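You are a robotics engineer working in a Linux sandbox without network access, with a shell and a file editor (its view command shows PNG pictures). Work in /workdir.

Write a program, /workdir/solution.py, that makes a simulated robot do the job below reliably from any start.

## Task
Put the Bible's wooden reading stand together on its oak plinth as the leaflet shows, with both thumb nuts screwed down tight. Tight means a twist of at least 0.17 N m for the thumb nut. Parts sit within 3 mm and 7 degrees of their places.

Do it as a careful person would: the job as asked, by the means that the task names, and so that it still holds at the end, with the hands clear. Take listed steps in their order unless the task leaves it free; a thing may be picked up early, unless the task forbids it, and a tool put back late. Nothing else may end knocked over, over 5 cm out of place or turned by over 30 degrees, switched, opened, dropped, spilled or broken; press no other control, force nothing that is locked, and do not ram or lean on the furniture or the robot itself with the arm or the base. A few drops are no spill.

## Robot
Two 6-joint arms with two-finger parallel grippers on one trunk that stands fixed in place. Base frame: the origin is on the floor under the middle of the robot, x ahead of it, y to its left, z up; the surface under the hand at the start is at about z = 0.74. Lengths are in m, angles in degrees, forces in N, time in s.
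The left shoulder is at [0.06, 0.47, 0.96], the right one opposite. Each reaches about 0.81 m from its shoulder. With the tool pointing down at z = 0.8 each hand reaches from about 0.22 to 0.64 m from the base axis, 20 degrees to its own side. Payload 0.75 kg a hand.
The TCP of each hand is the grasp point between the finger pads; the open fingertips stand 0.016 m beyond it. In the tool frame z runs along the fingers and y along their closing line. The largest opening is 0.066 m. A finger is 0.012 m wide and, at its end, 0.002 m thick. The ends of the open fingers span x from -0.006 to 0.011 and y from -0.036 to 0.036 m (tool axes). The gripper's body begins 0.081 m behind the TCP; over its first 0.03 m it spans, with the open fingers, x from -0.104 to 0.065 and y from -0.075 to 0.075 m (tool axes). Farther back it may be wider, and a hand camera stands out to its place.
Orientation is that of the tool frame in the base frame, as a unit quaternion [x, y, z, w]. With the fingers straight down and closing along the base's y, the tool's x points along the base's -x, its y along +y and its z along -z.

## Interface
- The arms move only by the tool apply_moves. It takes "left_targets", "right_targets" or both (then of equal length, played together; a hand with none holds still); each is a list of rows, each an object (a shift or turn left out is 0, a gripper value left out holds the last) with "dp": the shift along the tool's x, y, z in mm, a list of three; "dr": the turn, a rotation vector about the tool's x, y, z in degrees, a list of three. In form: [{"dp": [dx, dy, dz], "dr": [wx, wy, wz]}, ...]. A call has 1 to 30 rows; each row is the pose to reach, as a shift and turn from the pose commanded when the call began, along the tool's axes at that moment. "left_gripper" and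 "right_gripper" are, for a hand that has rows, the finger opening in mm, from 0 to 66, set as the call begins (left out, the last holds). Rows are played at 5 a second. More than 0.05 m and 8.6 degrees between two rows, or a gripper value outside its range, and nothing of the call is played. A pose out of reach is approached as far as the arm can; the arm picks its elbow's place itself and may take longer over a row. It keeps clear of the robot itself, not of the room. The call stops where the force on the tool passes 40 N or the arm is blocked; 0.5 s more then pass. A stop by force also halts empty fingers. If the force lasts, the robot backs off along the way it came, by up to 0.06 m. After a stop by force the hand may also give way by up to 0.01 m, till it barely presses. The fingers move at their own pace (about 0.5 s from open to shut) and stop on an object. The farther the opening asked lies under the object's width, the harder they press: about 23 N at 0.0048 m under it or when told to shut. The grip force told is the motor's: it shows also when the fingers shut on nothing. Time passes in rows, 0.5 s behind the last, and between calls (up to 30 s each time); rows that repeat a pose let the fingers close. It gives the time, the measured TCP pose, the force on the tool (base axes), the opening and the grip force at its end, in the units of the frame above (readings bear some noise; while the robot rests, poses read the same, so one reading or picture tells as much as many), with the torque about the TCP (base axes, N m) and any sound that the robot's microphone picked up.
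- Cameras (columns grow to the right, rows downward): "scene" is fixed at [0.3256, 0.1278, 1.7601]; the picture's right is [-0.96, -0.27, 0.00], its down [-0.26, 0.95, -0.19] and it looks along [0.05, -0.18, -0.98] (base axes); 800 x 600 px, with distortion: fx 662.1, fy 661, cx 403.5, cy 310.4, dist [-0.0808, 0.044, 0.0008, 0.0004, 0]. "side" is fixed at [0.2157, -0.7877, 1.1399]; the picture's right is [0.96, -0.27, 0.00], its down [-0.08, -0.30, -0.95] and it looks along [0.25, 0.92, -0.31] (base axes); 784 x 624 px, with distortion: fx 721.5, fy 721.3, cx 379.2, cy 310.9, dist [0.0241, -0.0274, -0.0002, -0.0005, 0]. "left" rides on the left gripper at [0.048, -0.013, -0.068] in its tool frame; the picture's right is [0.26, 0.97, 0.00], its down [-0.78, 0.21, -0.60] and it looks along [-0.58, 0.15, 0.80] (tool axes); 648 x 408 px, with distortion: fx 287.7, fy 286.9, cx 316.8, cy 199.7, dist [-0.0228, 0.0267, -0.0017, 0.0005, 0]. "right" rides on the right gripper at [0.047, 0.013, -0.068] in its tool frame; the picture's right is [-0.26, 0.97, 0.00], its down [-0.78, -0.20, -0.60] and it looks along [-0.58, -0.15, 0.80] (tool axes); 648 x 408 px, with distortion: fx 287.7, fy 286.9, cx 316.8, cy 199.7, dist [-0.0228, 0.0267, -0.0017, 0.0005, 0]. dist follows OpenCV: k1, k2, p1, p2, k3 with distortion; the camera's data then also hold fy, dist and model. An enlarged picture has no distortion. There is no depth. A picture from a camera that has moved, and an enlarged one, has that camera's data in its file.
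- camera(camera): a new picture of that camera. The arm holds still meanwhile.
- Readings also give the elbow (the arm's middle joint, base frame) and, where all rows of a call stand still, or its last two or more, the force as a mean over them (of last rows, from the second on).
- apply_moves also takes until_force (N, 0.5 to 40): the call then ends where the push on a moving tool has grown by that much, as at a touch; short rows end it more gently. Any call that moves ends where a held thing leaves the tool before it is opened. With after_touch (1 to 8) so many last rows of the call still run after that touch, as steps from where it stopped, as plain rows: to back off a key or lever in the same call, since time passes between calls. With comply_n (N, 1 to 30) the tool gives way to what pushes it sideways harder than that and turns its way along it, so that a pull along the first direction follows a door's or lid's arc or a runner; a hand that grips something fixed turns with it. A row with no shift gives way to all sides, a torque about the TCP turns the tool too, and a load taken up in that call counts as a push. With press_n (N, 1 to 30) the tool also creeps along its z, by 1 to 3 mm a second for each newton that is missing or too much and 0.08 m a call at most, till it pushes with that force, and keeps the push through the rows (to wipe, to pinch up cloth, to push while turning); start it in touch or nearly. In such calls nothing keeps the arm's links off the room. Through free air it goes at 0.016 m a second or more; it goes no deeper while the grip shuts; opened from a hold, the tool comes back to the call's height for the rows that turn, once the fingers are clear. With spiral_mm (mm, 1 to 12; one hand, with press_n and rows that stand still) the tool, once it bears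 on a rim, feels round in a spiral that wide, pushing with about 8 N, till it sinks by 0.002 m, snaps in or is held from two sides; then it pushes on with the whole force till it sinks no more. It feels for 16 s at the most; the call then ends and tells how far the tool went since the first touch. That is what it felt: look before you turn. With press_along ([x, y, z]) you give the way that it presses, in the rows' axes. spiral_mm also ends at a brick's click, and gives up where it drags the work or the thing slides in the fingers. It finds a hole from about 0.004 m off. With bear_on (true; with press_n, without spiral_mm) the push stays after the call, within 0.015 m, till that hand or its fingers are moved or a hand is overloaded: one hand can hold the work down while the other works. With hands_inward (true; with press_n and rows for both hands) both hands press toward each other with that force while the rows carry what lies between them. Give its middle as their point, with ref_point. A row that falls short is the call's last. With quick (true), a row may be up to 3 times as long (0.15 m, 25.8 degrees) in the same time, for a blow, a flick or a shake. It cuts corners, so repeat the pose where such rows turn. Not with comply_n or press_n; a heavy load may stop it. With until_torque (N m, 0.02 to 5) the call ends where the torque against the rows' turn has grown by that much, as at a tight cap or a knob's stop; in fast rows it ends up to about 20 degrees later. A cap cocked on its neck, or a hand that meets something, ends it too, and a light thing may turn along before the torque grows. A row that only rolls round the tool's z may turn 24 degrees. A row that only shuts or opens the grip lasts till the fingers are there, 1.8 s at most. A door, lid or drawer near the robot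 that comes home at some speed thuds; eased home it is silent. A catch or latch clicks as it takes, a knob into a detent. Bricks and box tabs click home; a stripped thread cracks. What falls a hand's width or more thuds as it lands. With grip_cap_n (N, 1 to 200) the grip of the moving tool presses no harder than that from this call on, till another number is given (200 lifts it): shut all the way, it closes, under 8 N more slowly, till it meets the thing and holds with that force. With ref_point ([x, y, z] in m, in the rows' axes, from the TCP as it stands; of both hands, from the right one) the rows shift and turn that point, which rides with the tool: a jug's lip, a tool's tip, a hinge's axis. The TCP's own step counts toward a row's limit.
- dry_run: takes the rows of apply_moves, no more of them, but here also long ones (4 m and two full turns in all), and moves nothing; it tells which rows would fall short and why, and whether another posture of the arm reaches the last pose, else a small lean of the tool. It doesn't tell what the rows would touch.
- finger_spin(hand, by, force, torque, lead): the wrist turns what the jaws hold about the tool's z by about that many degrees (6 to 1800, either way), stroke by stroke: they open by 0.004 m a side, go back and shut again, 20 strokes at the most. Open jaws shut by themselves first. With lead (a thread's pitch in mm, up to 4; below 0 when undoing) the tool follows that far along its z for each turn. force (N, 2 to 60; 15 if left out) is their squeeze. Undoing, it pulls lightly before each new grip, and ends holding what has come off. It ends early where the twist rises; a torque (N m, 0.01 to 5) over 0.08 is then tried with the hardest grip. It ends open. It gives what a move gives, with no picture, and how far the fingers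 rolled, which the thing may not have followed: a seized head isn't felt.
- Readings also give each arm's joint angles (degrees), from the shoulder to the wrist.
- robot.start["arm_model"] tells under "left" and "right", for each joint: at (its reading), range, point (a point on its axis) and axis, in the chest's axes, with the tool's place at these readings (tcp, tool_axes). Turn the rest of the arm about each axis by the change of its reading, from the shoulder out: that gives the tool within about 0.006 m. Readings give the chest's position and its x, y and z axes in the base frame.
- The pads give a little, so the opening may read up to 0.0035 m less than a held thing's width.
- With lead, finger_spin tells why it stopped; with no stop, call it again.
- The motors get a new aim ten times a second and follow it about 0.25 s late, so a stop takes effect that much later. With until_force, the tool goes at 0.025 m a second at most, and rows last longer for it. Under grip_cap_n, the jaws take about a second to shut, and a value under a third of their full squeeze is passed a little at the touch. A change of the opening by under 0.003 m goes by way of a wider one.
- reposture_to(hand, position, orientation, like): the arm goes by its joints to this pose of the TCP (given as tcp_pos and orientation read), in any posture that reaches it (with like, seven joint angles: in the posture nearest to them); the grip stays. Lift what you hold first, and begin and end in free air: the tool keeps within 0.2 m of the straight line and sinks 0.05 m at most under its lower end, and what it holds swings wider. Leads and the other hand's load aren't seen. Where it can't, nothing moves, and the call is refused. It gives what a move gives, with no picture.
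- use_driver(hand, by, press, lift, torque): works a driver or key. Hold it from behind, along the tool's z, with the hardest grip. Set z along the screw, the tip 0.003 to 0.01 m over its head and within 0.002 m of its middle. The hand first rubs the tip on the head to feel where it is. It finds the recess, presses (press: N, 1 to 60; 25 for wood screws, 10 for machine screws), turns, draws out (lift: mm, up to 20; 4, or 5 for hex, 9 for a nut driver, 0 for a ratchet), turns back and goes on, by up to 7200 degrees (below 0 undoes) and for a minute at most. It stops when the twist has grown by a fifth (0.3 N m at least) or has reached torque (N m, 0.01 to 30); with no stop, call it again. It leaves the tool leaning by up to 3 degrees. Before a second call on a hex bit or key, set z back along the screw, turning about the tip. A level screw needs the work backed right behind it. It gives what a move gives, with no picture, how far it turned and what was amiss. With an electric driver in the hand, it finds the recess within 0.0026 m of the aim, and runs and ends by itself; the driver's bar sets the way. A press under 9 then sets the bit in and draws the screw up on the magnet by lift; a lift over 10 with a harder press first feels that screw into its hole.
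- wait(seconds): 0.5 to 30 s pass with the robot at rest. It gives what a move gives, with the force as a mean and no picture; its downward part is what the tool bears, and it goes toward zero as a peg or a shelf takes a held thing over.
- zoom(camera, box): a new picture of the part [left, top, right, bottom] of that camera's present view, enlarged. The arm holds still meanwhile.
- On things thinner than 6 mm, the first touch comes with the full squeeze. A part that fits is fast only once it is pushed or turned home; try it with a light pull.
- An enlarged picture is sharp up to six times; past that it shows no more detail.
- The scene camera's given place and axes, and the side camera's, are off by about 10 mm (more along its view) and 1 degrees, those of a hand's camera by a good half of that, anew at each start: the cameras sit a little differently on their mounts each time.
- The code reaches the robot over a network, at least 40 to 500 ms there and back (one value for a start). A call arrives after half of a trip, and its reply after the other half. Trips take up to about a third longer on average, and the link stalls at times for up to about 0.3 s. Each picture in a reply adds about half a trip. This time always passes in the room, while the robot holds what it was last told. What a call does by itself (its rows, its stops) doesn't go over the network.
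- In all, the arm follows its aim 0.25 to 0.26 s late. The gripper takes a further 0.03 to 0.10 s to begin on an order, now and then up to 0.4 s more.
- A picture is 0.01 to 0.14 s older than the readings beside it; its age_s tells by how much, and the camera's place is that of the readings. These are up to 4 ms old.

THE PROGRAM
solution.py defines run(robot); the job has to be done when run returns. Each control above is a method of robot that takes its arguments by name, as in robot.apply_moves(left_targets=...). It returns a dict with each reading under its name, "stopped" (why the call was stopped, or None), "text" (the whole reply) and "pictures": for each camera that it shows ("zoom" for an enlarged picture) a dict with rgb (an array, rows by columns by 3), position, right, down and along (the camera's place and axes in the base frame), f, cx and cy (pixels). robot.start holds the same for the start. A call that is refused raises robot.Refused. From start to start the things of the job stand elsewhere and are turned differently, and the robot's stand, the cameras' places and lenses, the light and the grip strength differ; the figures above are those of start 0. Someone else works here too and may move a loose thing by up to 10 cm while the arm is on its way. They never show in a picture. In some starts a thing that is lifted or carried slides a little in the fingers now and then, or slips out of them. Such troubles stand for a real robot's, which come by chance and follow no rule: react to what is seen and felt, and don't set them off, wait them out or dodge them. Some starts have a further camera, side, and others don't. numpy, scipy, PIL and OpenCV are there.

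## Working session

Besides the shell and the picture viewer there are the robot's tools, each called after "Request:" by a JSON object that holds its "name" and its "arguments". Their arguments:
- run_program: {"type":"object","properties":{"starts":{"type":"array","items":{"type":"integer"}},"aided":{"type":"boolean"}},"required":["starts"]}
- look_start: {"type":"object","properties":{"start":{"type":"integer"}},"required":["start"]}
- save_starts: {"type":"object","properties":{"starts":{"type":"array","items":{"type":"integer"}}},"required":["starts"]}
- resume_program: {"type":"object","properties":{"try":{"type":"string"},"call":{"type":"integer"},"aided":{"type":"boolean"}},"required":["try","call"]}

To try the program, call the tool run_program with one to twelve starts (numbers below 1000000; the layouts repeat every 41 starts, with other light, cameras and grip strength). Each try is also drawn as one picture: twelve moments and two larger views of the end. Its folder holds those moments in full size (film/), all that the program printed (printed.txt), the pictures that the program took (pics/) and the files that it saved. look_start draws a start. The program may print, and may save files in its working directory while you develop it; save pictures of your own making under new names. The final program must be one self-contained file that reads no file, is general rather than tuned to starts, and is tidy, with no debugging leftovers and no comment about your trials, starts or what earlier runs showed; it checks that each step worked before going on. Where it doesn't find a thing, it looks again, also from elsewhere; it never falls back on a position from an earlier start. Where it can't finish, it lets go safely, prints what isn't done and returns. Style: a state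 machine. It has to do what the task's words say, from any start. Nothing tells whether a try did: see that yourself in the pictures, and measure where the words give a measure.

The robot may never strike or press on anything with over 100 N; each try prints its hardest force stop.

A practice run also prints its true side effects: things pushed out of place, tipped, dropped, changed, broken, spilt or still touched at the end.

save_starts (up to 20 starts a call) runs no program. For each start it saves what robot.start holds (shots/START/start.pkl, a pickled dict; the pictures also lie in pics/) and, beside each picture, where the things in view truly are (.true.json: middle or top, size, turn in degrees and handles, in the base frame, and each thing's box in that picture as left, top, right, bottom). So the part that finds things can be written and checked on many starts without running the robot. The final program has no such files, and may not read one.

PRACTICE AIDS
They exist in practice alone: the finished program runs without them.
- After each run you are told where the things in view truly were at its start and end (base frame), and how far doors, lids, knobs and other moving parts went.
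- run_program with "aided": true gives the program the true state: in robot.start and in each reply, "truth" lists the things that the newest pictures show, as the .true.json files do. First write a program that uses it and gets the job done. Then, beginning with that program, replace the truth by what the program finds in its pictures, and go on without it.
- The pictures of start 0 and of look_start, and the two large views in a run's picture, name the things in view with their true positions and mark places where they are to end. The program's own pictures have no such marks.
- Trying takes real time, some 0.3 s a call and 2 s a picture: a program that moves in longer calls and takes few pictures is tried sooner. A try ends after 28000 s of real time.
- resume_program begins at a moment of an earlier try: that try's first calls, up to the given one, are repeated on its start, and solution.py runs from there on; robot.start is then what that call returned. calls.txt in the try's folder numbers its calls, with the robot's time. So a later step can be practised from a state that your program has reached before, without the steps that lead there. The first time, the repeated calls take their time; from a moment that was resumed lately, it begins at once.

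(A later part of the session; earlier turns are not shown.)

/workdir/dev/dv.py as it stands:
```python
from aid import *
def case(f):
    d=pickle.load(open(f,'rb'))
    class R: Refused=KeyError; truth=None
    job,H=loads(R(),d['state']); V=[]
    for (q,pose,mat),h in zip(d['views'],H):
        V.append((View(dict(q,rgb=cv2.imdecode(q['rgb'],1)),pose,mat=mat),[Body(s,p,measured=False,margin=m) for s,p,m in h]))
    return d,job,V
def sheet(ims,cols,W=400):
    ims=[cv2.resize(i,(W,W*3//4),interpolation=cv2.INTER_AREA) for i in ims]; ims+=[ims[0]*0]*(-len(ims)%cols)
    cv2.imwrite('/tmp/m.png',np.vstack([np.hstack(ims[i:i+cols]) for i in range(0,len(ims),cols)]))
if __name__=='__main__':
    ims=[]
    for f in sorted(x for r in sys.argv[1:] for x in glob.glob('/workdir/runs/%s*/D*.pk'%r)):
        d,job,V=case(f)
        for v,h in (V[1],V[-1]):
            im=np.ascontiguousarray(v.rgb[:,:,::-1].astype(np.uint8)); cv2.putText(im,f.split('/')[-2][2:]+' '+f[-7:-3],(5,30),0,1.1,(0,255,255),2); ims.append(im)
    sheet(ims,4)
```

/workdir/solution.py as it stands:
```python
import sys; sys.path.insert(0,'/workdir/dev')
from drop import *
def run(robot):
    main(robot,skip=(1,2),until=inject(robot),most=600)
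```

```bash
cd /workdir; cat src/b_shape.py src/c_parts.py; cd dev; ./py dv.py 039
```

```text
# ------------------------------------------------------------------ shapes

MAT, OAK, WALNUT, BRASS, WHITE, BLACK = range(6)
# Each material as (log red/green, log green/blue, log brightness).
COLOURS = np.array([(-0.14, 0.03, 0.0), (0.28, 0.45, 0.0), (0.33, 0.2, -0.55),
                    (0.2, 0.95, 0.0), (0.0, 0.0, 0.35), (-0.02, -0.03, -0.95)])


class Shape:
    """A thing as convex solids, which hide what is behind, and as edges. Built in mm."""

    def __init__(self, material):
        self.material = material
        self.solids, self.cones = [], []
        self.points, self.tangents, self.pits = (np.zeros((0, 3)) for _ in range(3))

    def solid(self, corners, material=None):
        corners = np.asarray(corners, float) * MM
        planes = np.unique(ConvexHull(corners).equations.round(7), axis=0)
        middle = corners.mean(0)
        radius = np.linalg.norm(corners - middle, axis=1).max()
        self.solids.append((planes, middle, radius, material or self.material, corners))

    def edge(self, points, tangents, pits):
        self.points = np.vstack([self.points, points * MM])
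        self.tangents = np.vstack([self.tangents, np.broadcast_to(tangents, points.shape)])
        self.pits = np.vstack([self.pits, np.broadcast_to(pits, points.shape)])

    def line(self, a, b, pit=(0, 0, 0), spacing=2.5):
        """A straight edge; pit points to its darker side where it is the rim of a hollow."""
        a, b = np.array(a, float), np.array(b, float)
        count = max(1, round(length(b - a) / spacing))
        self.edge(a + np.outer((np.arange(count) + 0.5) / count, b - a), unit(b - a), pit)

    def ring(self, centre, axis, radius, pit=False):
        u, v = across(axis)
        angles = np.linspace(0, 2 * np.pi, max(16, round(radius * 3)), endpoint=False)
        out = np.outer(np.cos(angles), u) + np.outer(np.sin(angles), v)
        self.edge(centre + radius * out, np.cross(axis, out), -out * pit)

    def box(self, low, high):
        (x0, y0, z0), (x1, y1, z1) = low, high
        outline = [(x0, y0), (x1, y0), (x1, y1), (x0, y1)]
        self.solid([(x, y, z) for x, y in outline for z in (z0, z1)])
        for a, b in zip(outline, outline[1:] + outline[:1]):
            self.line((*a, z0), (*b, z0))
            self.line((*a, z1), (*b, z1))
            self.line((*a, z0), (*a, z1))

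    def plate(self, outline, half):
        """The edges of a (y, z) outline drawn out along x."""
        for a, b in zip(outline, outline[1:] + outline[:1]):
            self.line((-half, *a), (-half, *b))
            self.line((half, *a), (half, *b))
            self.line((-half, *a), (half, *a))

    def slot(self, x, y, z, half_x, half_y):
        outline = [(-half_x, -half_y), (half_x, -half_y), (half_x, half_y), (-half_x, half_y)]
        for a, b in zip(outline, outline[1:] + outline[:1]):
            inward = -unit((a[0] + b[0], a[1] + b[1], 0))
            self.line((x + a[0], y + a[1], z), (x + b[0], y + b[1], z), inward)

    def turned(self, foot, axis, profile, material=None, rings=()):
        """A round body from (place along the axis, radius) pairs."""
        u, v = across(axis)
        angles = np.arange(16) * np.pi / 8
        out = np.outer(np.cos(angles), u) + np.outer(np.sin(angles), v)
        for (s0, r0), (s1, r1) in zip(profile, profile[1:]):
            a, b = foot + axis * s0, foot + axis * s1
            if s1 > s0:
                self.solid(np.vstack([a + r0 * out, b + r1 * out]), material)
                self.cones.append((a * MM, b * MM, r0 * MM, r1 * MM))
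        for s, radius in profile:
            if s in rings:
                self.ring(foot + axis * s, axis, radius)

    @functools.cache
    def skin(self, spacing=2 * MM):
        """Points all over the faces of the solids."""
        points = []
        for *_, corners in self.solids:
            for face in corners[ConvexHull(corners).simplices]:
                sides = np.linalg.norm(np.roll(face, 1, axis=0) - np.roll(face, 2, axis=0), axis=1)
                apex, a, b = np.roll(face, -sides.argmin(), axis=0)
                base = np.linspace(a, b, 2 + int(sides.min() / spacing))
                points.append(np.linspace(base, apex, 2 + int(sides.max() / spacing)).reshape(-1, 3))
        points = np.vstack(points)
        kept = np.unique(np.round(points / (0.7 * spacing)), axis=0, return_index=True)[1]
        return np.vstack([points[kept]] + [solid[-1] for solid in self.solids if len(solid[-1]) <= 12])

    def distance(self, points):
        """About how far the nearest of these points lies outside the solids."""
        return min((points @ planes[:, :3].T + planes[:, 3]).max(1).min() for planes, *_ in self.solids)

    def edges(self, eye):
        """Points, tangents and pit sides of all edges, with the outlines seen from eye."""
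        points, tangents = [self.points], [self.tangents]
        for a, b, r0, r1 in self.cones:
            height, axis = length(b - a), unit(b - a)
            level = (eye - a) @ axis
            out = eye - a - level * axis
            cosine = (r0 + (r1 - r0) * level / height) / (length(out) + 1e-9)
            if abs(cosine) > 0.95:
                continue
            count = max(1, round(height / min(3 * MM, max(1.2 * MM, height / 20))))
            shares = (np.arange(count) + 0.5) / count
            for sign in (1, -1):
                way = cosine * unit(out) + sign * np.sqrt(1 - cosine ** 2) * np.cross(axis, unit(out))
                start, end = a + r0 * way, b + r1 * way
                points.append(start + np.outer(shares, end - start))
                tangents.append(np.tile(unit(end - start), (count, 1)))
        points = np.vstack(points)
        pits = np.vstack([self.pits, np.zeros((len(points) - len(self.pits), 3))])
        return points, np.vstack(tangents), pits


STUDS = [(-102, -58), (102, -58)]
SLOTS = [(-85, 20), (85, 20)]
NOTCHES = [(-29, 42.3), (5, 76.3), (39, 110.3)]
PEG_HOLES = [-42, 42]
ORIGIN = np.zeros(3)


def plinth_shape():
    shape = Shape(OAK)
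    shape.box((-120, -80, 0), (120, 80, 19))
    for x, y in SLOTS:
        shape.slot(x, y, 19, 7.0, 40.8)
    for x, y in STUDS:
        shape.turned(np.array([x, y, 0]), EZ, [(19, 2.8), (42, 2.8), (44, 1.8)], BRASS, rings=(44,))
    return shape


def ledge_shape():
    shape = Shape(WALNUT)
    shape.box((-120, -19, 0), (120, 19, 14))
    for x, _ in STUDS:
        shape.ring(np.array([x, 0, 14]), EZ, 4.5, pit=True)
    for x in PEG_HOLES:
        shape.ring(np.array([x, 0, 14]), EZ, 5.0, pit=True)
    return shape


def nut_shape():
    shape = Shape(BRASS)
    shape.turned(ORIGIN, EZ, [(0, 7.5), (4, 7.5), (4, 12.2), (15, 12.2)], rings=(0, 4, 15))
    for z in (0, 15):
        shape.ring(z * EZ, EZ, 3.0, pit=True)
    return shape


def side_shape():
    shape = Shape(OAK)

    def piece(outline):
        shape.solid([(x, y, z) for x in (-6, 6) for y, z in outline])

    tooth = [(-55, 12), (-55, 33.5)]
    outline = [(40, 12), (40, 0), (-40, 0), (-40, 12)] + tooth
    piece([(y, z) for y in (-40, 40) for z in (0, 13)])
    for y, z in NOTCHES:
        front, back = [(y - 8, z + 9), (y - 5.7, z + 7)], [(y + 5.7, z + 19.5), (y + 8, z + 25)]
        piece(tooth + front + [(y - 5.7, 12)])
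        piece([(y - 7, 12), (y - 7, z), (55, z), (55, 12)])
        outline += front + [(y - 5.7, z), (y + 5.7, z)] + back
        tooth = [(y + 5.7, 12)] + back
    horn = [(52, 140), (55, 140), (55, 12)]
    piece(tooth + horn)
    shape.plate(outline + horn, 6)
    return shape


def rail_shape():
    shape = Shape(WALNUT)
    end = [(77, 7.85), (79, 5), (91.5, 5), (93.5, 7.85), (104, 7.85), (106, 6.5)]
    shape.turned(ORIGIN, EX, [(-s, r) for s, r in end[::-1]] + end, rings=(-106, -93.5, -77, 77, 93.5, 106))
    return shape


def peg_shape():
    shape = Shape(BRASS)
    profile = [(0, 3), (2, 3.9), (12, 3.9), (12, 6.5), (29, 6.5), (34, 4), (45, 4), (49.5, 6.5), (53, 6.5), (58, 3.1)]
    shape.turned(ORIGIN, EZ, profile, rings=(0, 12, 29, 53, 58))
    return shape


def block_shape():
    shape = Shape(WHITE)
    shape.box((-95, -55, 0), (95, 55, 18))
    return shape


def cradle_shape():
    shape = Shape(WHITE)
    shape.box((-60, -72, 0), (60, 72, 4))
    for low, high in ((-60, -48), (48, 60)):
        shape.solid([(x, y, z) for x in (low, high) for y in (-72, 72) for z in (0, 12)])
        for start, end in ((-72, -57), (-39, -9), (9, 39), (57, 72)):
            shape.box((low, start, 4), (high, end, 21))
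    return shape


def finger_shape(opening):
    """Both fingers in the tool frame, at an opening in m."""
    return fingers_apart(round(opening / MM * 2) / 2)


@functools.cache
def fingers_apart(millimetres):
    shape = Shape(BLACK)
    for sign in (1, -1):
        def at(x, y, z):
            return x, sign * (y + millimetres / 2), z
        tip = [at(x, y, 16) for x in (8.5, -1.3) for y in (0, 1.6)]
        root = [at(x, y, -24) for x in (16.5, -15.5) for y in (3.8, 19.1)]
        shape.solid(tip + root)
        shape.solid(root + [at(x, y, z) for x, z in ((20, -35), (-23, -47)) for y in (4, 23)])
        shape.solid([at(x, y, z) for x, z in ((20, -35), (27, -44), (31, -56), (28, -80), (-35, -80), (-23, -47))
                     for y in (5, 25)])
        for a, b in ((tip[0], tip[2]), (tip[0], tip[1]), (tip[1], root[1]), (tip[2], root[2])):
            shape.line(a, b, spacing=1.5 if b in tip else 3)
    return shape


def palm_shape():
    """The gripper's body, camera, housing and wrist in the tool frame."""
    shape = Shape(BLACK)
    for xs, ys, zs in (((-30, 30), (-75, 75), (-110, -78)), ((30, 66), (-26, 26), (-104, -74)),
                       ((-116, -30), (-26, 26), (-142, -81)), ((-30, 30), (-30, 30), (-230, -110))):
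        shape.solid([(x, y, z) for x in xs for y in ys for z in zs])
    return shape


def link_shape():
    shape = Shape(BLACK)
    shape.turned(ORIGIN, EZ, [(-45, 45), (345, 45)])
    return shape


def nominal_mount(side):
    """The hand camera's pose in the tool frame; side is 1 for the left hand, -1 for the right."""
    axes = np.array([(0.2559 * side, 0.9667, 0), (-0.7757, 0.2053 * side, -0.5967), (-0.5769, 0.1529 * side, 0.8025)])
    return rigid(frame(axes.T, (0.0475, -0.0127 * side, -0.0675)))


PLINTH, LEDGE, NUT, SIDE, RAIL, PEG = (
    plinth_shape(), ledge_shape(), nut_shape(), side_shape(), rail_shape(), peg_shape())
BLOCK, CRADLE, PALM, LINK = block_shape(), cradle_shape(), palm_shape(), link_shape()


# ------------------------------------------------------------------ grasps

class Grasp:
    """A pose of the tool in a part's frame, given by where the fingertips' middle goes (mm)."""

    def __init__(self, tips, approach, closing, width, cost, room=9, off_axis=3.5):
        rotation = np.array([np.cross(closing, approach), closing, approach]).T
        self.pose = frame(rotation, (np.asarray(tips, float) - rotation @ (off_axis, 0, 16)) * MM)
        self.width, self.cost = width * MM, cost
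        self.opening = min(width + 2 * room, 66) * MM

    def moved_to(self, pose):
        grasp = copy.copy(self)
        grasp.pose, grasp.cost = pose, 0.0
        return grasp

    def narrowed(self):
        grasp = copy.copy(self)
        grasp.opening = min(self.opening, self.width + 8 * MM)
        return grasp


def leaning(degrees, way):
    """The direction that leans from straight down towards a level one."""
    return np.sin(degrees * DEG) * way - np.cos(degrees * DEG) * EZ


def plinth_grasps():
    return [Grasp((end * 105.7, y, 10), leaning(tilt, EY), sign * EX, 28.7, abs(tilt) / 20 + abs(y) / 40, room=3.5)
            for end in (1, -1) for y in (-2, 20, 42) for tilt in range(-48, 49, 12) for sign in (1, -1)]


def ledge_grasps(places=(0, -20, 20)):
    return [Grasp((x, 0, 5 + abs(tilt) / 18), leaning(tilt, EX), EY, 38, abs(tilt) / 15 + abs(x) / 15, off_axis=0)
            for x in places for tilt in range(-45, 46, 15)]


def nut_grasps():
    upright = [Grasp((0, 0, 4.5), -EZ, EY, 24, 0, off_axis=0)]
    slanted = [Grasp(9.5 * EZ + 4 * leaning(tilt, EX), leaning(tilt, EX), EY, 24, 5.5 - abs(90 - abs(tilt)) / 20)
               for tilt in (-135, -155, 180, 155, 135, -90, 90, -45, -25, 25, 45)]
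    return upright + slanted


def side_grasps():
    spots = [(-38, 30), (-15, 32), (-13, 52), (-10, 66), (15, 35), (15, 55), (22, 74), (22, 90),
             (42, 50), (42, 75), (44, 98)]
    grasps = []
    for sign in (1, -1):
        for y, z in spots:
            for tilt in range(-180, 180, 12):
                way = leaning(tilt, EY)
                cost = np.hypot(y - 10, (z - 60) / 2) / 25 + min(abs(tilt), 60) / 60
                grasps.append(Grasp((0, y, z) + 8 * way, way, sign * EX, 12, cost, room=10))
        for face in (1, -1):
            for tilt in range(-40, 41, 20):
                way = face * np.cos(tilt * DEG) * EX + np.sin(tilt * DEG) * EZ
                tips = (face * (3.5 - abs(tilt) / 14), 32.85, 88 + tilt / 10)
                grasps.append(Grasp(tips, way, sign * EY, 44.3, 4 + abs(tilt) / 20, room=3))
    kept, lens = [], nominal_mount(1)[:3, 3] * (1, 0, 1)
    for grasp in grasps:
        points = carry(inverse(grasp.pose), SIDE.skin(6 * MM))
        view = np.linalg.norm(points - lens, axis=1).min()
        grasp.cost += max(0, 45 * MM - view) / (20 * MM)
        if PALM.distance(points) > 7 * MM and view > 25 * MM:
            kept.append(grasp)
    return kept


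def rail_grasps(places=(0, -30, 30, -65, 65), depths=(9, 5.5)):
    return [Grasp((x, 0, abs(tilt) / 12 - depth), leaning(tilt, EX), EY, 16,
                  (9 - depth) / 7 + abs(tilt) / 20 + abs(x) / 20, room=8)
            for x in places for tilt in range(-45, 46, 15) for depth in depths]


def peg_grasps():
    """Grasps by the body and by the head. Leaning 30 degrees back, the camera sees the peg end on."""
    def grasp(tilt, height, depth, cost):
        way = leaning(tilt, EX)
        cost += abs(tilt) / 70 + 1.5 * max(0, 1 - abs(tilt + 30) / 30)
        return Grasp(height * EZ + depth * way, way, EY, 12.8, cost, room=8)

    tilts = (0, 20, 35, 48, 58, 75, 90, -20, -35, -48, -58, -75, -90)
    by_body = [grasp(tilt, *spot) for tilt in (*tilts, 53, -42, 110, 130, -110, -130)
               for spot in ((22.5, 6, 0), (21, 3.5, 1))]
    return by_body + [grasp(tilt, *spot) for tilt in tilts for spot in ((51.5, 5, 2.5), (52, 3, 4))]


def lengthwise_peg_grasps():
    return [Grasp((3, 0, 29), EX, sign * EZ, 58, 4, room=4) for sign in (1, -1)]


def turns(axis, count):
    return [spin(axis, 2 * np.pi * k / count) for k in range(count)]


def lying(axis, degrees, height):
    return shift(z=height * MM) @ spin(axis, degrees * DEG)


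class Joint:
    """How a part goes down into its seat; given in mm."""

    AROUND = [(1.8 * np.cos(angle), 1.8 * np.sin(angle)) for angle in np.array([0, 180, 60, 240, 120, 300]) * DEG]

    def __init__(self, entry, home=4.8, stride=3.5, lag=3, spirals=0, asides=AROUND):
        self.entry = entry * MM  # how far above its place it first meets its counterpart
        self.home = home * MM  # how near to its place it has to sink to count as being in
        self.stride = stride * MM  # the steps in which it is lowered
        self.lag = lag * MM  # how far it stays behind its aim when it has landed on a rim
        self.spirals = spirals  # in how many tries it may be felt in
        self.aims = np.array([(0, 0), (0, 0), *asides]) * MM  # where it is tried, from where its seat is seen


class Kind:
    """A kind of thing: its grasps, the turns that leave it alike, and the ways it can rest."""

    def __init__(self, name, shape, grasps=(), alike=(np.eye(4),), rests=(np.eye(4),), joint=Joint(0),
                 seen_from_above=False, seats=(), spare_grasps=()):
        self.name, self.shape, self.grasps, self.alike, self.rests = name, shape, grasps, alike, rests
        self.cramped_grasps = [grasp.narrowed() for grasp in (*grasps, *spare_grasps)]
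        self.joint = joint
        self.seats = seats  # the kinds that it holds ready, and where
        self.seen_from_above = seen_from_above  # whether it shows past the hand that holds it


plinth_kind = Kind("plinth", PLINTH, plinth_grasps(), seen_from_above=True)
ledge_kind = Kind("ledge bar", LEDGE, ledge_grasps(), turns(EZ, 2), seen_from_above=True,
                  joint=Joint(27, stride=2.5, asides=Joint.AROUND + [(3.6, 0), (-3.6, 0)]),
                  spare_grasps=ledge_grasps((-30, 30, -55, 55, -75, 75, -95, 95)))
nut_kind = Kind("thumb nut", NUT, nut_grasps(), turns(EZ, 12), joint=Joint(4.5, home=2.2, stride=7, lag=9),
                rests=[lying(EX, tilt, height) @ shift(z=-7.5 * MM)
                       for tilt, height in ((0, 7.5), (180, 7.5), (45, 10.8), (90, 12.2))])
side_kind = Kind("notched side", SIDE, side_grasps(), joint=Joint(12, spirals=2), seen_from_above=True,
                 rests=[lying(EY, way, 6) @ shift(z=-0.06) for way in (90, -90)] + [np.eye(4)])
rail_kind = Kind("round rail", RAIL, rail_grasps(), [a @ b for a in turns(EX, 24) for b in turns(EZ, 2)],
                 rests=[lying(EX, 0, 8)], seen_from_above=True,
                 joint=Joint(20, home=3, stride=7, lag=3.5, asides=[(2.5, 0), (-2.5, 0), (4.5, 0), (-4.5, 0)]),
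                 spare_grasps=rail_grasps((0, -30, 30, -65, 65), [3]) + rail_grasps((-99, 99), (5.5, 3)))
peg_kind = Kind("page peg", PEG, peg_grasps(), turns(EZ, 24), rests=[lying(EY, 90, 6.4) @ shift(z=-0.029)],
                joint=Joint(12, spirals=2), spare_grasps=lengthwise_peg_grasps())
block_kind = Kind("parts block", BLOCK, seats=[(side_kind, shift(x * MM, 0, 6 * MM)) for x in (65, 5)]
                  + [(peg_kind, shift(-60 * MM, y * MM, 6 * MM)) for y in (28, -28)])
cradle_kind = Kind("rail cradle", CRADLE, seats=[(rail_kind, shift(0, y * MM, 20 * MM)) for y in (-48, 0, 48)])

HOLDERS = (plinth_kind, block_kind, cradle_kind)
NEEDED = {plinth_kind: 1, ledge_kind: 1, nut_kind: 2, side_kind: 2, rail_kind: 3, peg_kind: 2}
# The leaflet's steps: what goes where on the plinth.
STEPS = ([(ledge_kind, shift(0, STUDS[0][1] * MM, 19 * MM))]
         + [(nut_kind, shift(x * MM, y * MM, 33 * MM)) for x, y in STUDS]
         + [(side_kind, shift(x * MM, y * MM, 7 * MM)) for x, y in SLOTS]
         + [(rail_kind, shift(0, (SLOTS[0][1] + y) * MM, (z + 12.5) * MM)) for y, z in NOTCHES]
         + [(peg_kind, shift(x * MM, STUDS[0][1] * MM, 21 * MM)) for x in PEG_HOLES])
NUT_TRAVEL = 6.5 * MM
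plinth_kind.seats = STEPS + [(kind, raised(seat, NUT_TRAVEL)) for kind, seat in STEPS if kind is nut_kind]
```

View /tmp/m.png

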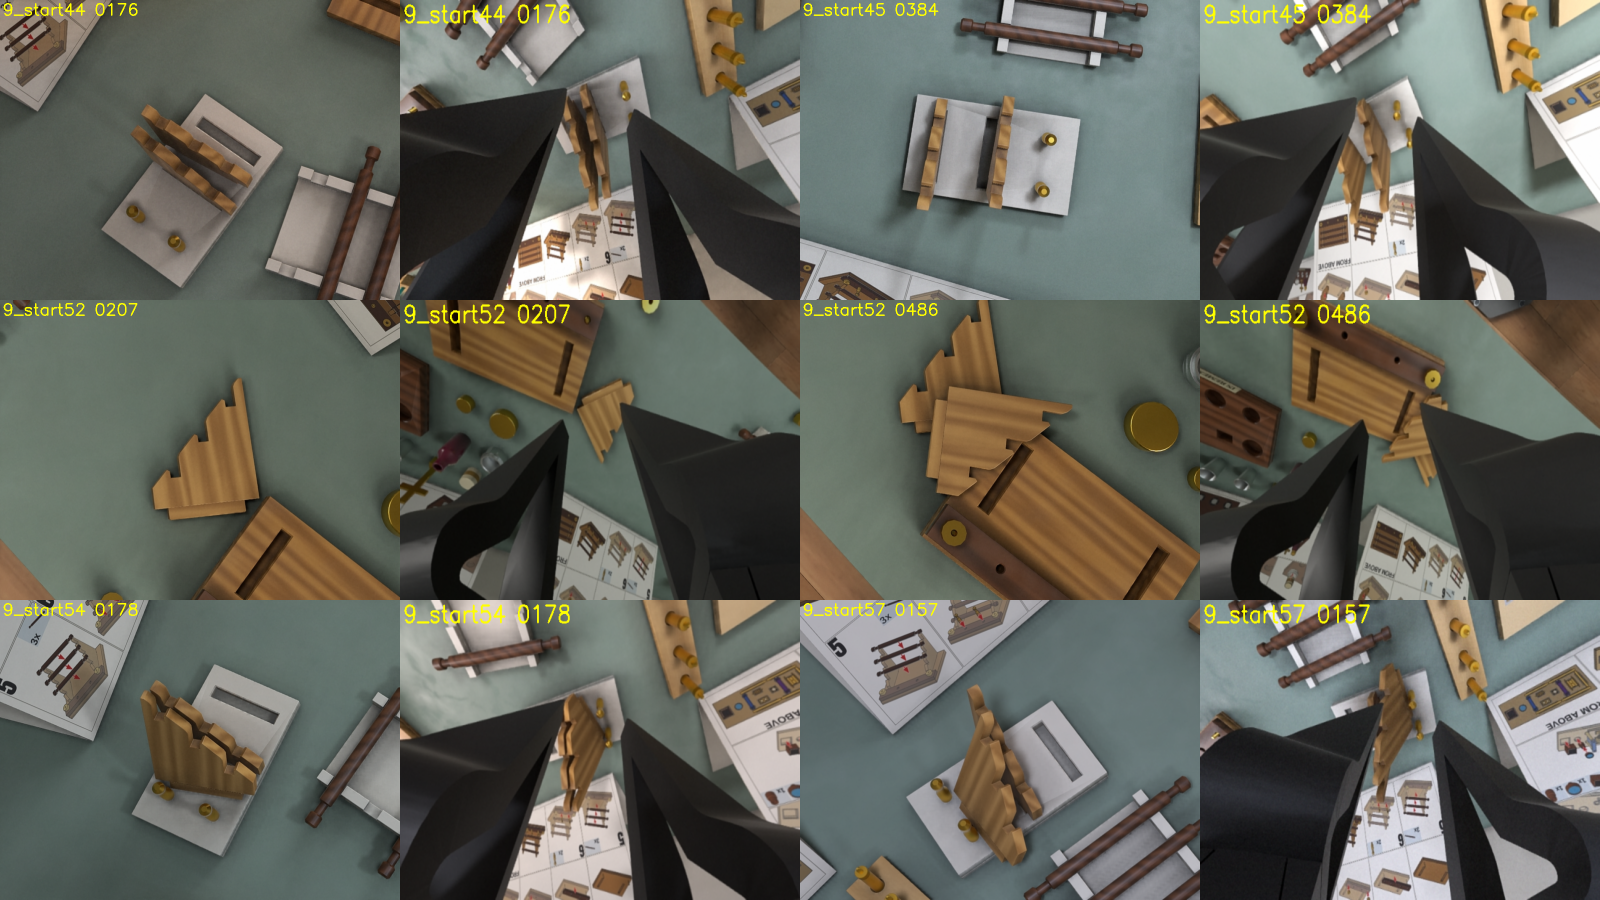

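```bash
cd /workdir; cat src/a_geom.py | grep -v '^$' | head -120; sed -n 1,175p src/h_plan.py
```

```text
import copy
import functools
import itertools
from collections import namedtuple
import cv2
import numpy as np
from scipy.spatial import ConvexHull
from scipy.spatial.transform import Rotation
MM = 0.001
DEG = np.pi / 180
EX, EY, EZ = np.eye(3)
TABLE = 0.74
# ---------------------------------------------------------------- geometry
def frame(rotation=None, place=(0, 0, 0)):
    pose = np.eye(4)
    if rotation is not None:
        pose[:3, :3] = rotation
    pose[:3, 3] = place
    return pose
def shift(x=0.0, y=0.0, z=0.0):
    return frame(None, (x, y, z))
def turn(vector):
    return Rotation.from_rotvec(vector).as_matrix()
def turn_vector(rotation):
    return Rotation.from_matrix(rotation).as_rotvec()
def spin(axis, angle, about=(0, 0, 0)):
    """The motion that turns by an angle round an axis through a point."""
    rotation = turn(np.asarray(axis, float) * angle)
    return frame(rotation, about - rotation @ about)
def inverse(pose):
    return frame(pose[:3, :3].T, -pose[:3, :3].T @ pose[:3, 3])
def rigid(pose):
    """A pose freed of rounding errors."""
    return frame(turn(turn_vector(pose[:3, :3])), pose[:3, 3])
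def carry(pose, points):
    return np.asarray(points, float) @ pose[:3, :3].T + pose[:3, 3]
def unit(vectors):
    vectors = np.asarray(vectors, float)
    return vectors / (np.linalg.norm(vectors, axis=-1, keepdims=True) + 1e-12)
def length(vector):
    return float(np.linalg.norm(vector))
def wrap(angle, period=2 * np.pi):
    return (angle + period / 2) % period - period / 2
def heading(vector):
    return float(np.arctan2(vector[1], vector[0]))
def flat_pose(x, y, z, yaw):
    return frame(turn(EZ * yaw), (x, y, z))
def between(a, b, share):
    rotation = a[:3, :3] @ turn(share * turn_vector(a[:3, :3].T @ b[:3, :3]))
    return frame(rotation, a[:3, 3] + share * (b[:3, 3] - a[:3, 3]))
def apart(a, b):
    """Distance and angle between two poses."""
    return length(a[:3, 3] - b[:3, 3]), length(turn_vector(a[:3, :3].T @ b[:3, :3]))
def difference(a, b):
    """The shift and the turn, along the base's axes, that lead from pose b to pose a."""
    return np.r_[a[:3, 3] - b[:3, 3], turn_vector(a[:3, :3] @ b[:3, :3].T)]
def raised(pose, height):
    return shift(z=height) @ pose
def backed(pose, distance):
    """A tool pose drawn back along the fingers."""
    return pose @ shift(z=-distance)
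def across(axis):
    """Two unit vectors at right angles to an axis and to each other."""
    first = unit(np.cross(axis, EX if abs(axis[0]) < 0.8 else EY))
    return first, np.cross(axis, first)


# ---------------------------------------------------------------- planning

FINE, NEAR, ROOMY = 3 * MM, 8 * MM, 20 * MM
STAND_FRONT, STAND_TOP = 0.17, 0.835  # the robot's own stand
# One way to have a part in a hand; the tool's pose in the part's frame is way @ grasp.pose.
Hold = namedtuple("Hold", "cost arm grasp way")
# A hold, and what follows it: the goal's pose for the part, or the part's pose in the air and the next hold.
Plan = namedtuple("Plan", "cost hold pose taker")


def hand_points(opening):
    return np.vstack([finger_shape(opening).skin(6 * MM), PALM.skin(12 * MM)])


class Room:
    """The height of all that a hand has to keep clear of, with three widths of margin."""

    def __init__(self, world, without=(), hands=()):
        things = [thing for thing in world.things
                  if thing not in without and (thing.carrier in hands or not thing.held)]
        self.heights = np.maximum(world.clutter.heights, world.relief(things))
        self.heights[CELL_PLACES[..., 0] < STAND_FRONT] = STAND_TOP - TABLE
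        self.floor = world.clutter.floor
        for points in (carry(arm.pose, hand_points(arm.opening)) for arm in hands):
            np.maximum.at(self.heights, cells(points), points[:, 2] - TABLE)
        self.tops = {margin: TABLE + grown(self.heights, round(margin / CELL)) for margin in (FINE, NEAR, ROOMY)}

    def gap(self, points, margin):
        return float(np.min(points[:, 2] - self.tops[margin][cells(points)]))

    def clearance(self):
        """How far each cell of the table is from the nearest thing or edge."""
        return distances(~self.floor | (self.heights > 0))

    def roomy(self, pose, points):
        return self.gap(carry(pose, points), ROOMY) > ROOMY

    def crowding(self, pose, opening):
        """A cost for how near an open hand comes to things on its way in to a pose; infinite where it touches."""
        fingers, palm = finger_shape(opening).skin(6 * MM), PALM.skin(12 * MM)
        for back in (0, 0.02, 0.05):
            there = backed(pose, back)
            if self.gap(carry(there, fingers), FINE) < 1.2 * MM or self.gap(carry(there, palm), NEAR) < NEAR:
                return np.inf
        return float(np.clip(1 - self.gap(carry(pose, palm), ROOMY) / ROOMY, 0, 1.5))


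def strain(arm, *poses, least=7 * MM):
    """A cost for how near these poses take an arm to the ends of its joints; infinite beyond them."""
    cost = 0.0
    for pose in poses:
        joints, spare = arm.reach(pose)
        slacks = np.minimum(joints - LOWEST, HIGHEST - joints) * (1, 2.5, 1, 1, 1, 1)
        slack = min(slacks.min(), joints[4] - 8 * DEG)
        if spare < least or slack < 7 * DEG:
            return np.inf
        cost = max(cost, max(0, 35 * MM - spare) / (15 * MM) + max(0, 25 * DEG - slack) / (20 * DEG))
    return cost


def holds(arm, room, kind, pose, grasps=None, facing=None, least=7 * MM):
    """The ways in which an arm can have a part at a pose, the best first.

    Facing is what its camera should see, and least how much of its length it has to have to spare.
    """
    grasps = kind.grasps if grasps is None else grasps
    tools = pose @ np.array(kind.alike)[:, None] @ np.array([grasp.pose for grasp in grasps])
    wrists = tools[..., :3, 3] - HAND * tools[..., :3, 2]
    near = np.linalg.norm(wrists - arm.shoulder, axis=-1) < UPPER_ARM + FOREARM + 0.02
    found = []
    for i, k in np.argwhere(near & (tools[..., 2, 2] < -0.4) & (np.abs(tools[..., 2, 1]) < 0.6)):
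        tool, grasp = tools[i, k], grasps[k]
        cost = strain(arm, tool, raised(tool, kind.joint.entry + 0.025), backed(tool, 0.06), least=least)
        if cost < np.inf:
            cost += room.crowding(tool, grasp.opening) + grasp.cost + 3 * abs(tool[2, 1]) + 1 + tool[2, 2]
        if facing is not None:
            cost += 0.6 * (1 + tool[:3, 0] @ (facing - tool[:3, 3]) / max(0.08, length(facing - tool[:3, 3])))
        if cost < np.inf:
            found.append(Hold(cost, arm, grasp, kind.alike[i]))
    return sorted(found, key=lambda hold: hold.cost)


def first_holds(world, part, without=()):
    """The hold that a part is in, or those in which it can be taken; cramped ones where there are no others."""
    if part.held:
        return [Hold(0.0, part.carrier, part.carrier.grasp.moved_to(inverse(part.local)), np.eye(4))]
    world.clutter.heights[footprint(part.points(), 10 * MM)] = 0
    room = Room(world, without=[part, *without])
    for grasps in (part.kind.grasps, part.kind.cramped_grasps):
        found = [hold for arm in world.arms for hold in holds(arm, room, part.kind, part.pose, grasps)]
        if found:
            break
    return sorted(found, key=lambda hold: hold.cost)


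def least_cost(options, otherwise=100):
    return min((option.cost for option in options), default=otherwise)


def hands_clear(giver, taker):
    """Whether two holds on one part leave both hands room, also as they open and draw back."""
    relative = inverse(giver.way @ giver.grasp.pose) @ taker.way @ taker.grasp.pose
    if relative[2, 2] > np.cos(35 * DEG) or length(carry(relative, -0.09 * EZ) + 0.09 * EZ) < 0.1:
        return False
    if PALM.distance(carry(relative, PALM.skin(12 * MM))) < 14 * MM:
        return False
    for first, second, placing in ((giver, taker, relative), (taker, giver, inverse(relative))):
        shut = finger_shape(first.grasp.width)
        for opening, back in ((second.grasp.width, 0), (second.grasp.opening, 0), (second.grasp.opening, 0.02)):
            points = carry(backed(placing, back), finger_shape(opening).skin(6 * MM))
            if shut.distance(points) < 4 * MM or PALM.distance(points) < 12 * MM:
                return False
    return True


def meeting(room, kind, giver, taker):
    """A cost and a pose for a part in the air at which both hands can have it."""
    tools = {hold.arm.side: hold.way @ hold.grasp.pose for hold in (giver, taker)}
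    leftward = unit(tools[-1][:3, 2] - tools[1][:3, 2])
    up = -tools[1][:3, 2] - tools[-1][:3, 2]
    up = unit(up) if length(up) > 0.1 else across(leftward)[0]
    local = frame(np.array([np.cross(leftward, up), leftward, up]).T, (tools[1][:3, 3] + tools[-1][:3, 3]) / 2)
    points = np.vstack([kind.shape.skin(8 * MM)] + [carry(backed(tool, back), hand_points(WIDE))
                                                    for tool in tools.values() for back in (0, 0.045, 0.09)])
    options = itertools.product((0, 25, -25, 50, -50, 80, -80, 120, -120, 180), (0, 20, -20), (0, 20, -20),
                                (0.4, 0.34, 0.28), (0.88, 0.93, 0.98, 1.03))
    rated = sorted((abs(pitch) / 50 + (abs(yaw) + abs(bank)) / 40 + 6 * (0.4 - x) + 6 * (z - 0.88),
                    pitch, yaw, bank, x, z) for pitch, yaw, bank, x, z in options)
    best = np.inf, None
    for cost, pitch, yaw, bank, x, z in rated[:400]:
        if cost >= best[0]:
            break
        pose = frame(about_z(yaw * DEG) @ about_y(-pitch * DEG) @ turn(EX * bank * DEG), (x, 0, z)) @ inverse(local)
        for hold in (giver, taker):
            tool = pose @ tools[hold.arm.side]
            cost += strain(hold.arm, tool, backed(tool, 0.1)) if cost < best[0] else 0
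        if cost < best[0] and room.roomy(pose, points):
            best = cost, pose
    return best


class Router:
    """Plans how a part gets from one of several holds to its goal, through the other hand where need be."""

    def __init__(self, world, thing, goal):
        self.world, self.kind, self.goal = world, thing.kind, goal
        self.room, self.held = Room(world, without=[thing]), thing.held
        self.facing = world.all(plinth_kind)[0].pose[:3, 3]

    def endings(self, arm, grasps, drop=0.0):
        """For each grasp, the best hold with which the arm can put the part at the goal, or this little over it."""
        if self.kind is nut_kind:
            grasps = [grasp for grasp in grasps if grasp.pose[2, 2] < -np.cos(10 * DEG)]
        goal = raised(self.goal, drop)
        found = holds(arm, self.room, self.kind, goal, grasps, self.facing, 22 * MM) if grasps else []
        return {hold.grasp: hold for hold in reversed(found)}

    def direct(self, starts):
        plans = []
        for arm in self.world.arms:
            grasps = list(dict.fromkeys(hold.grasp for hold in starts if hold.arm is arm))
            ends = self.endings(arm, grasps, 3 * MM * self.held)
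            plans += [Plan(hold.cost + ends[hold.grasp].cost, hold, ends[hold.grasp].way, None)
                      for hold in starts if hold.arm is arm and hold.grasp in ends]
        return min(plans, key=lambda plan: plan.cost, default=None)

    def passing(self, starts, takers, budget=6000):
        """The cheapest way from one of the starts to one of the takers, whose cost is that of all that follows."""
        starts = list({(hold.arm, hold.grasp): hold for hold in reversed(starts)}.values())
        pairs = sorted(((start, taker) for start in starts for taker in takers if taker.arm is not start.arm),
                       key=lambda pair: pair[0].cost + pair[1].cost)
        best = Plan(np.inf, None, None, None)
        for start, taker in pairs[:budget]:
```

```bash
cd /workdir/dev; cat aid.py; cat go.sh build.sh sum.sh
```

```text
from lib import *
import time,gzip,io,traceback
KINDS=[plinth_kind,ledge_kind,nut_kind,side_kind,rail_kind,peg_kind,block_kind,cradle_kind]
SHAPES=[k.shape for k in KINDS]+[PALM,LINK]
TN={plinth_kind:'oak plinth'}
AB={plinth_kind:'PL',ledge_kind:'le',nut_kind:'nu',side_kind:'si',rail_kind:'ra',peg_kind:'pe',block_kind:'BL',cradle_kind:'CR'}
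SHOTS=[]; LOG=[None]; PICS=[True]
def log(*a):
    if LOG[0] is None: LOG[0]=open('log.txt','a')
    print(*a,file=LOG[0],flush=True)
class Counted:
    def __init__(s,robot,n=0): s.r=robot; s.n=n; s.start=robot.start; s.Refused=robot.Refused; s.truth=robot.start.get('truth'); s.t=robot.start.get('time_s',0)
    def __getattr__(s,k):
        f=getattr(s.r,k)
        def g(**a):
            s.n+=1
            try: r=f(**a)
            except s.Refused as e: log('   #%d REFUSED'%s.n,k,e); raise
            if r.get('truth'): s.truth=r['truth']
            if k in('camera','zoom'): SHOTS.append(r['pictures'])
            s.t=r.get('time_s',s.t)
            if k not in('camera','zoom'):
                h=[x for x in('left','right') if x+'_targets' in a or a.get('hand')==x]
                extra=[l for l in r['text'].split('\n') if not l.startswith(('left_','right_','chest','time_s','truth')) and l.strip() and 'allow a turn' not in l and 'stops so far' not in l]
                o=' '.join('%s %s F%s o%.1f'%(x[0],(np.array(r[x+'_tcp_pos'])/MM).round(1),np.round(r[x+'_wrist_force']).astype(int),r[x+'_opening']/MM)+(' tz%.2f'%r[x+'_wrist_torque'][2]) for x in h)
                log('   #%d %.0fs'%(s.n,s.t),'n%d'%len(a.get(h[0]+'_targets',[])) if h else '',o,*['%s=%s'%(q,np.round(v,2)) for q,v in a.items() if not q.endswith('targets') and q!='hand'],' | '.join(extra).replace('; the commanded pose is now the measured one','')[:260])
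            return r
        return g
def mid(kind):
    p=np.vstack([s[-1] for s in kind.shape.solids]); return (p.min(0)+p.max(0))/2
def true_of(w,t):
    c=carry(t.pose,mid(t.kind)); T=[x for x in (w.robot.truth or []) if x['name']==TN.get(t.kind,t.kind.name)]
    if T:
        x=min(T,key=lambda x:length(c-x['centre'])); return x,(c-x['centre'])/MM
    return None,None
def tell(w,t):
    o='%s%d:%.2f/%.1f'%(AB[t.kind],t.seen,t.support,t.colour); x,d=true_of(w,t)
    if x: o+='(%.0f %.0f %.0f)'%tuple(d)
    return o
_look=World.look
def look(w,arm,target=None,*a,**k):
    SHOTS.clear(); before=dumps(w,(w,arm,target,a,k),True) if PICS[0] else None
    t0=time.time(); r=_look(w,arm,target,*a,**k); n=w.robot.n
    if PICS[0]: pickle.dump((before,[{c:dict(p,rgb=cv2.imencode('.png',p['rgb'],[16,1])[1]) for c,p in x.items()} for x in SHOTS],w.robot.truth),open('K%04d.pk'%n,'wb'))
    if PICS[0]:
        for i,s in enumerate(w.sights): cv2.imwrite('L%04d%s.jpg'%(n,'' if i==0 else 'z'),overlay(*s,S=1.5 if i==0 else 1.2),[1,80])
    log('  L%d'%n,arm.name[0] if arm else 'S','ok' if r else 'NO','%.1fs'%(time.time()-t0),' '.join(tell(w,t) for t in w.things if t.seen>5 or t is target),*['HOLD '+desc(inverse(t.local)) for t in w.things if t.carrier is arm and arm])
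    return r
World.look=look
_match=World.match
def match(w,arm,views,*a):
    global fit
    _fit=fit.__globals__['fit']
    def spy(sights,*b): w.sights=sights; return _fit(sights,*b)
    fit.__globals__['fit']=spy
    try: return _match(w,arm,views,*a)
    finally: _fit.__globals__['fit']=_fit
World.match=match
def dumps(w,what,slim=False):
    class P(pickle.Pickler):
        def persistent_id(s,o):
            if o is w.robot: return 'robot'
            if isinstance(o,Shape): return 's%d'%SHAPES.index(o) if o in SHAPES else None
            if isinstance(o,Kind): return 'k%d'%KINDS.index(o)
            if isinstance(o,np.ndarray) and o.ndim>=2 and o.shape[:2] in((600,800),(408,648)): return 'none'
            if isinstance(o,dict) and 'pictures' in o and o['pictures']: return 'empty'
            if slim and isinstance(o,Clutter): return 'none'
    sights=w.__dict__.pop('sights',None); f=io.BytesIO(); P(f).dump(what); w.sights=sights
    return gzip.compress(f.getvalue(),1)
def loads(robot,data):
    class U(pickle.Unpickler):
        def persistent_load(s,k): return robot if k=='robot' else None if k in('none','empty') else (SHAPES if k[0]=='s' else KINDS)[int(k[1:])]
        def find_class(s,m,n): return KeyError if n=='Refused' else super().find_class(m,n)
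    return U(io.BytesIO(gzip.decompress(data))).load()
def save(job,name,state): open(name+'.ck','wb').write(dumps(job.world,(job,job.world.robot.n,state)))
def relook(run,n,go=True):
    before,shots,tr=pickle.load(open(sorted(glob.glob('/workdir/runs/%s*/K%04d.pk'%(run,n)))[0],'rb'))
    class R:
        Refused=KeyError; truth=tr
        def camera(s,**k): return {'pictures':{c:dict(p,rgb=cv2.imdecode(p['rgb'],1)) for c,p in shots.pop(0).items()}}
        zoom=camera
    r=R(); r.n=n; w,arm,target,a,k=loads(r,before); PICS[0]=False; LOG[0]=sys.stdout
    if arm and not hasattr(arm,'told_mount'): arm.told_mount=inverse(arm.read)@camera_pose(shots[0][arm.name])
    if go: w.look(arm,target,*a,**k)
    return w,arm,target
def restore(robot,f):
    robot=Counted(robot)
    job,robot.n,state=loads(robot,open(glob.glob('/workdir/runs/%s*/c%04d*.ck'%(f[0],f[1]))[0],'rb').read())
    st=robot.start; robot.start=dict(st,pictures=pickle.load(open('/workdir/shots/0/start.pkl','rb'))['pictures']); fresh=Job(robot); robot.start=st
    for a in fresh.world.arms: a.told_mount=nominal_mount(a.side)
    for a,b in((job,fresh),(job.world,fresh.world),(job.hands,fresh.hands),*zip(job.world.arms,fresh.world.arms)):
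        for k,v in b.__dict__.items(): a.__dict__.setdefault(k,v)
    for arm in job.world.arms:
        if arm.reply is None: arm.reply=robot.start
        if arm.name+'_tcp_pos' in robot.start and length(arm.read[:3,3]-robot.start[arm.name+'_tcp_pos'])>.006: print('ARM DIFFERS'); arm.take(robot.start); arm.forget_command()
    return job,state
def hd(h):
    return '%s[%s t%d c%.1f]'%(h.arm.name[0],' '.join('%d'%x for x in carry(h.grasp.pose,(.0035,0,.008))/MM),np.degrees(np.arccos(-h.grasp.pose[2,2])),h.cost)
class Halt(BaseException): pass
def instrument(job,until,most):
    count=[0]; T0=time.time()
    def wrap_state(name):
        f=getattr(Job,name)
        def g(self):
            w=self.world; n=w.robot.n
            if name not in('route','choose','check','report') and not glob.glob('c%04d*'%n): save(self,'c%04d_%s'%(n,name),name)
            o='== #%d %.0fs/%.0fs %s %s'%(n,w.robot.t,time.time()-T0,name,AB[self.part.kind] if self.part else '')
            if name=='approach': o+=' '+hd(self.plan.hold)
            if name=='hand_over': o+=' '+hd(self.plan.taker)+' at '+desc(self.plan.pose)
            log(o); count[0]+=1
            if until(self,name) or count[0]>most: print('HALT',o); raise Halt
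            try: return f(self)
            except (Trouble,w.robot.Refused) as e: log('!! #%d TROUBLE'%w.robot.n,e); print('#%d %s:'%(w.robot.n,name),end=' '); raise
        g.__name__=name; setattr(Job,name,g)
    for name in STATES:
        if hasattr(Job,name): wrap_state(name)
STATES='unblock withdraw approach wake survey make_way slide choose route pick hand_over lay_down insert screw check inspect recover give_up report reseat search'.split()
def main(robot,resume=None,skip=(),until=lambda job,name:False,most=400,state=None,pics=True):
    PICS[0]=pics
    if resume: job,st=restore(robot,resume)
    else: job,st=Job(Counted(robot)),'wake'
    for k in skip: job.seated[k]=Thing(STEPS[k][0],np.eye(4))
    instrument(job,until,most)
    try: job.run(getattr(job,state or st))
    except Halt: pass
    return job
def err(arm,T): d=difference(arm.pose,T); return '%s %s F%s o%.1f'%((d[:3]/MM).round(1),(d[3:]/DEG).round(1),arm.reply[arm.name+'_wrist_force'],arm.opening/MM)
_sink=Hands.sink
def sink(self,thing,goal,*b):
    a=(thing.pose-goal)[:3,3]/MM; r=_sink(self,thing,goal,*b); log('  SINK #%d'%self.world.robot.n,AB[thing.kind],r,a.round(1),((thing.pose-goal)[:3,3]/MM).round(1)); return r
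Hands.sink=sink
#!/bin/bash
# usage: go.sh "main args"
cat > /workdir/solution.py <<F
import sys; sys.path.insert(0,'/workdir/dev')
from aid import *
def run(robot):
    main(robot,$1)
F
#!/bin/bash
cat /workdir/src/[a-z]_*.py > /workdir/solution.py; python3 -m py_compile /workdir/solution.py && wc -l /workdir/solution.py
#!/bin/bash
# sum.sh RUN : one line per run with troubles and failed sinks
for d in /workdir/runs/$1*; do echo "--- $(basename $d): $(grep -c . $d/calls.txt) calls, $(grep '^==' $d/log.txt | tail -1)"
grep -h "TROUBLE\|REFUSED\|limit at 40\|thud\|crack" $d/log.txt | cut -c1-170 | head -${2:-12}
grep SINK $d/log.txt | awk '{printf "%s%s ", $3, ($4=="True"?"+":"-" $2)}'; echo " spirals $(grep -c spiral $d/log.txt)"; done
```

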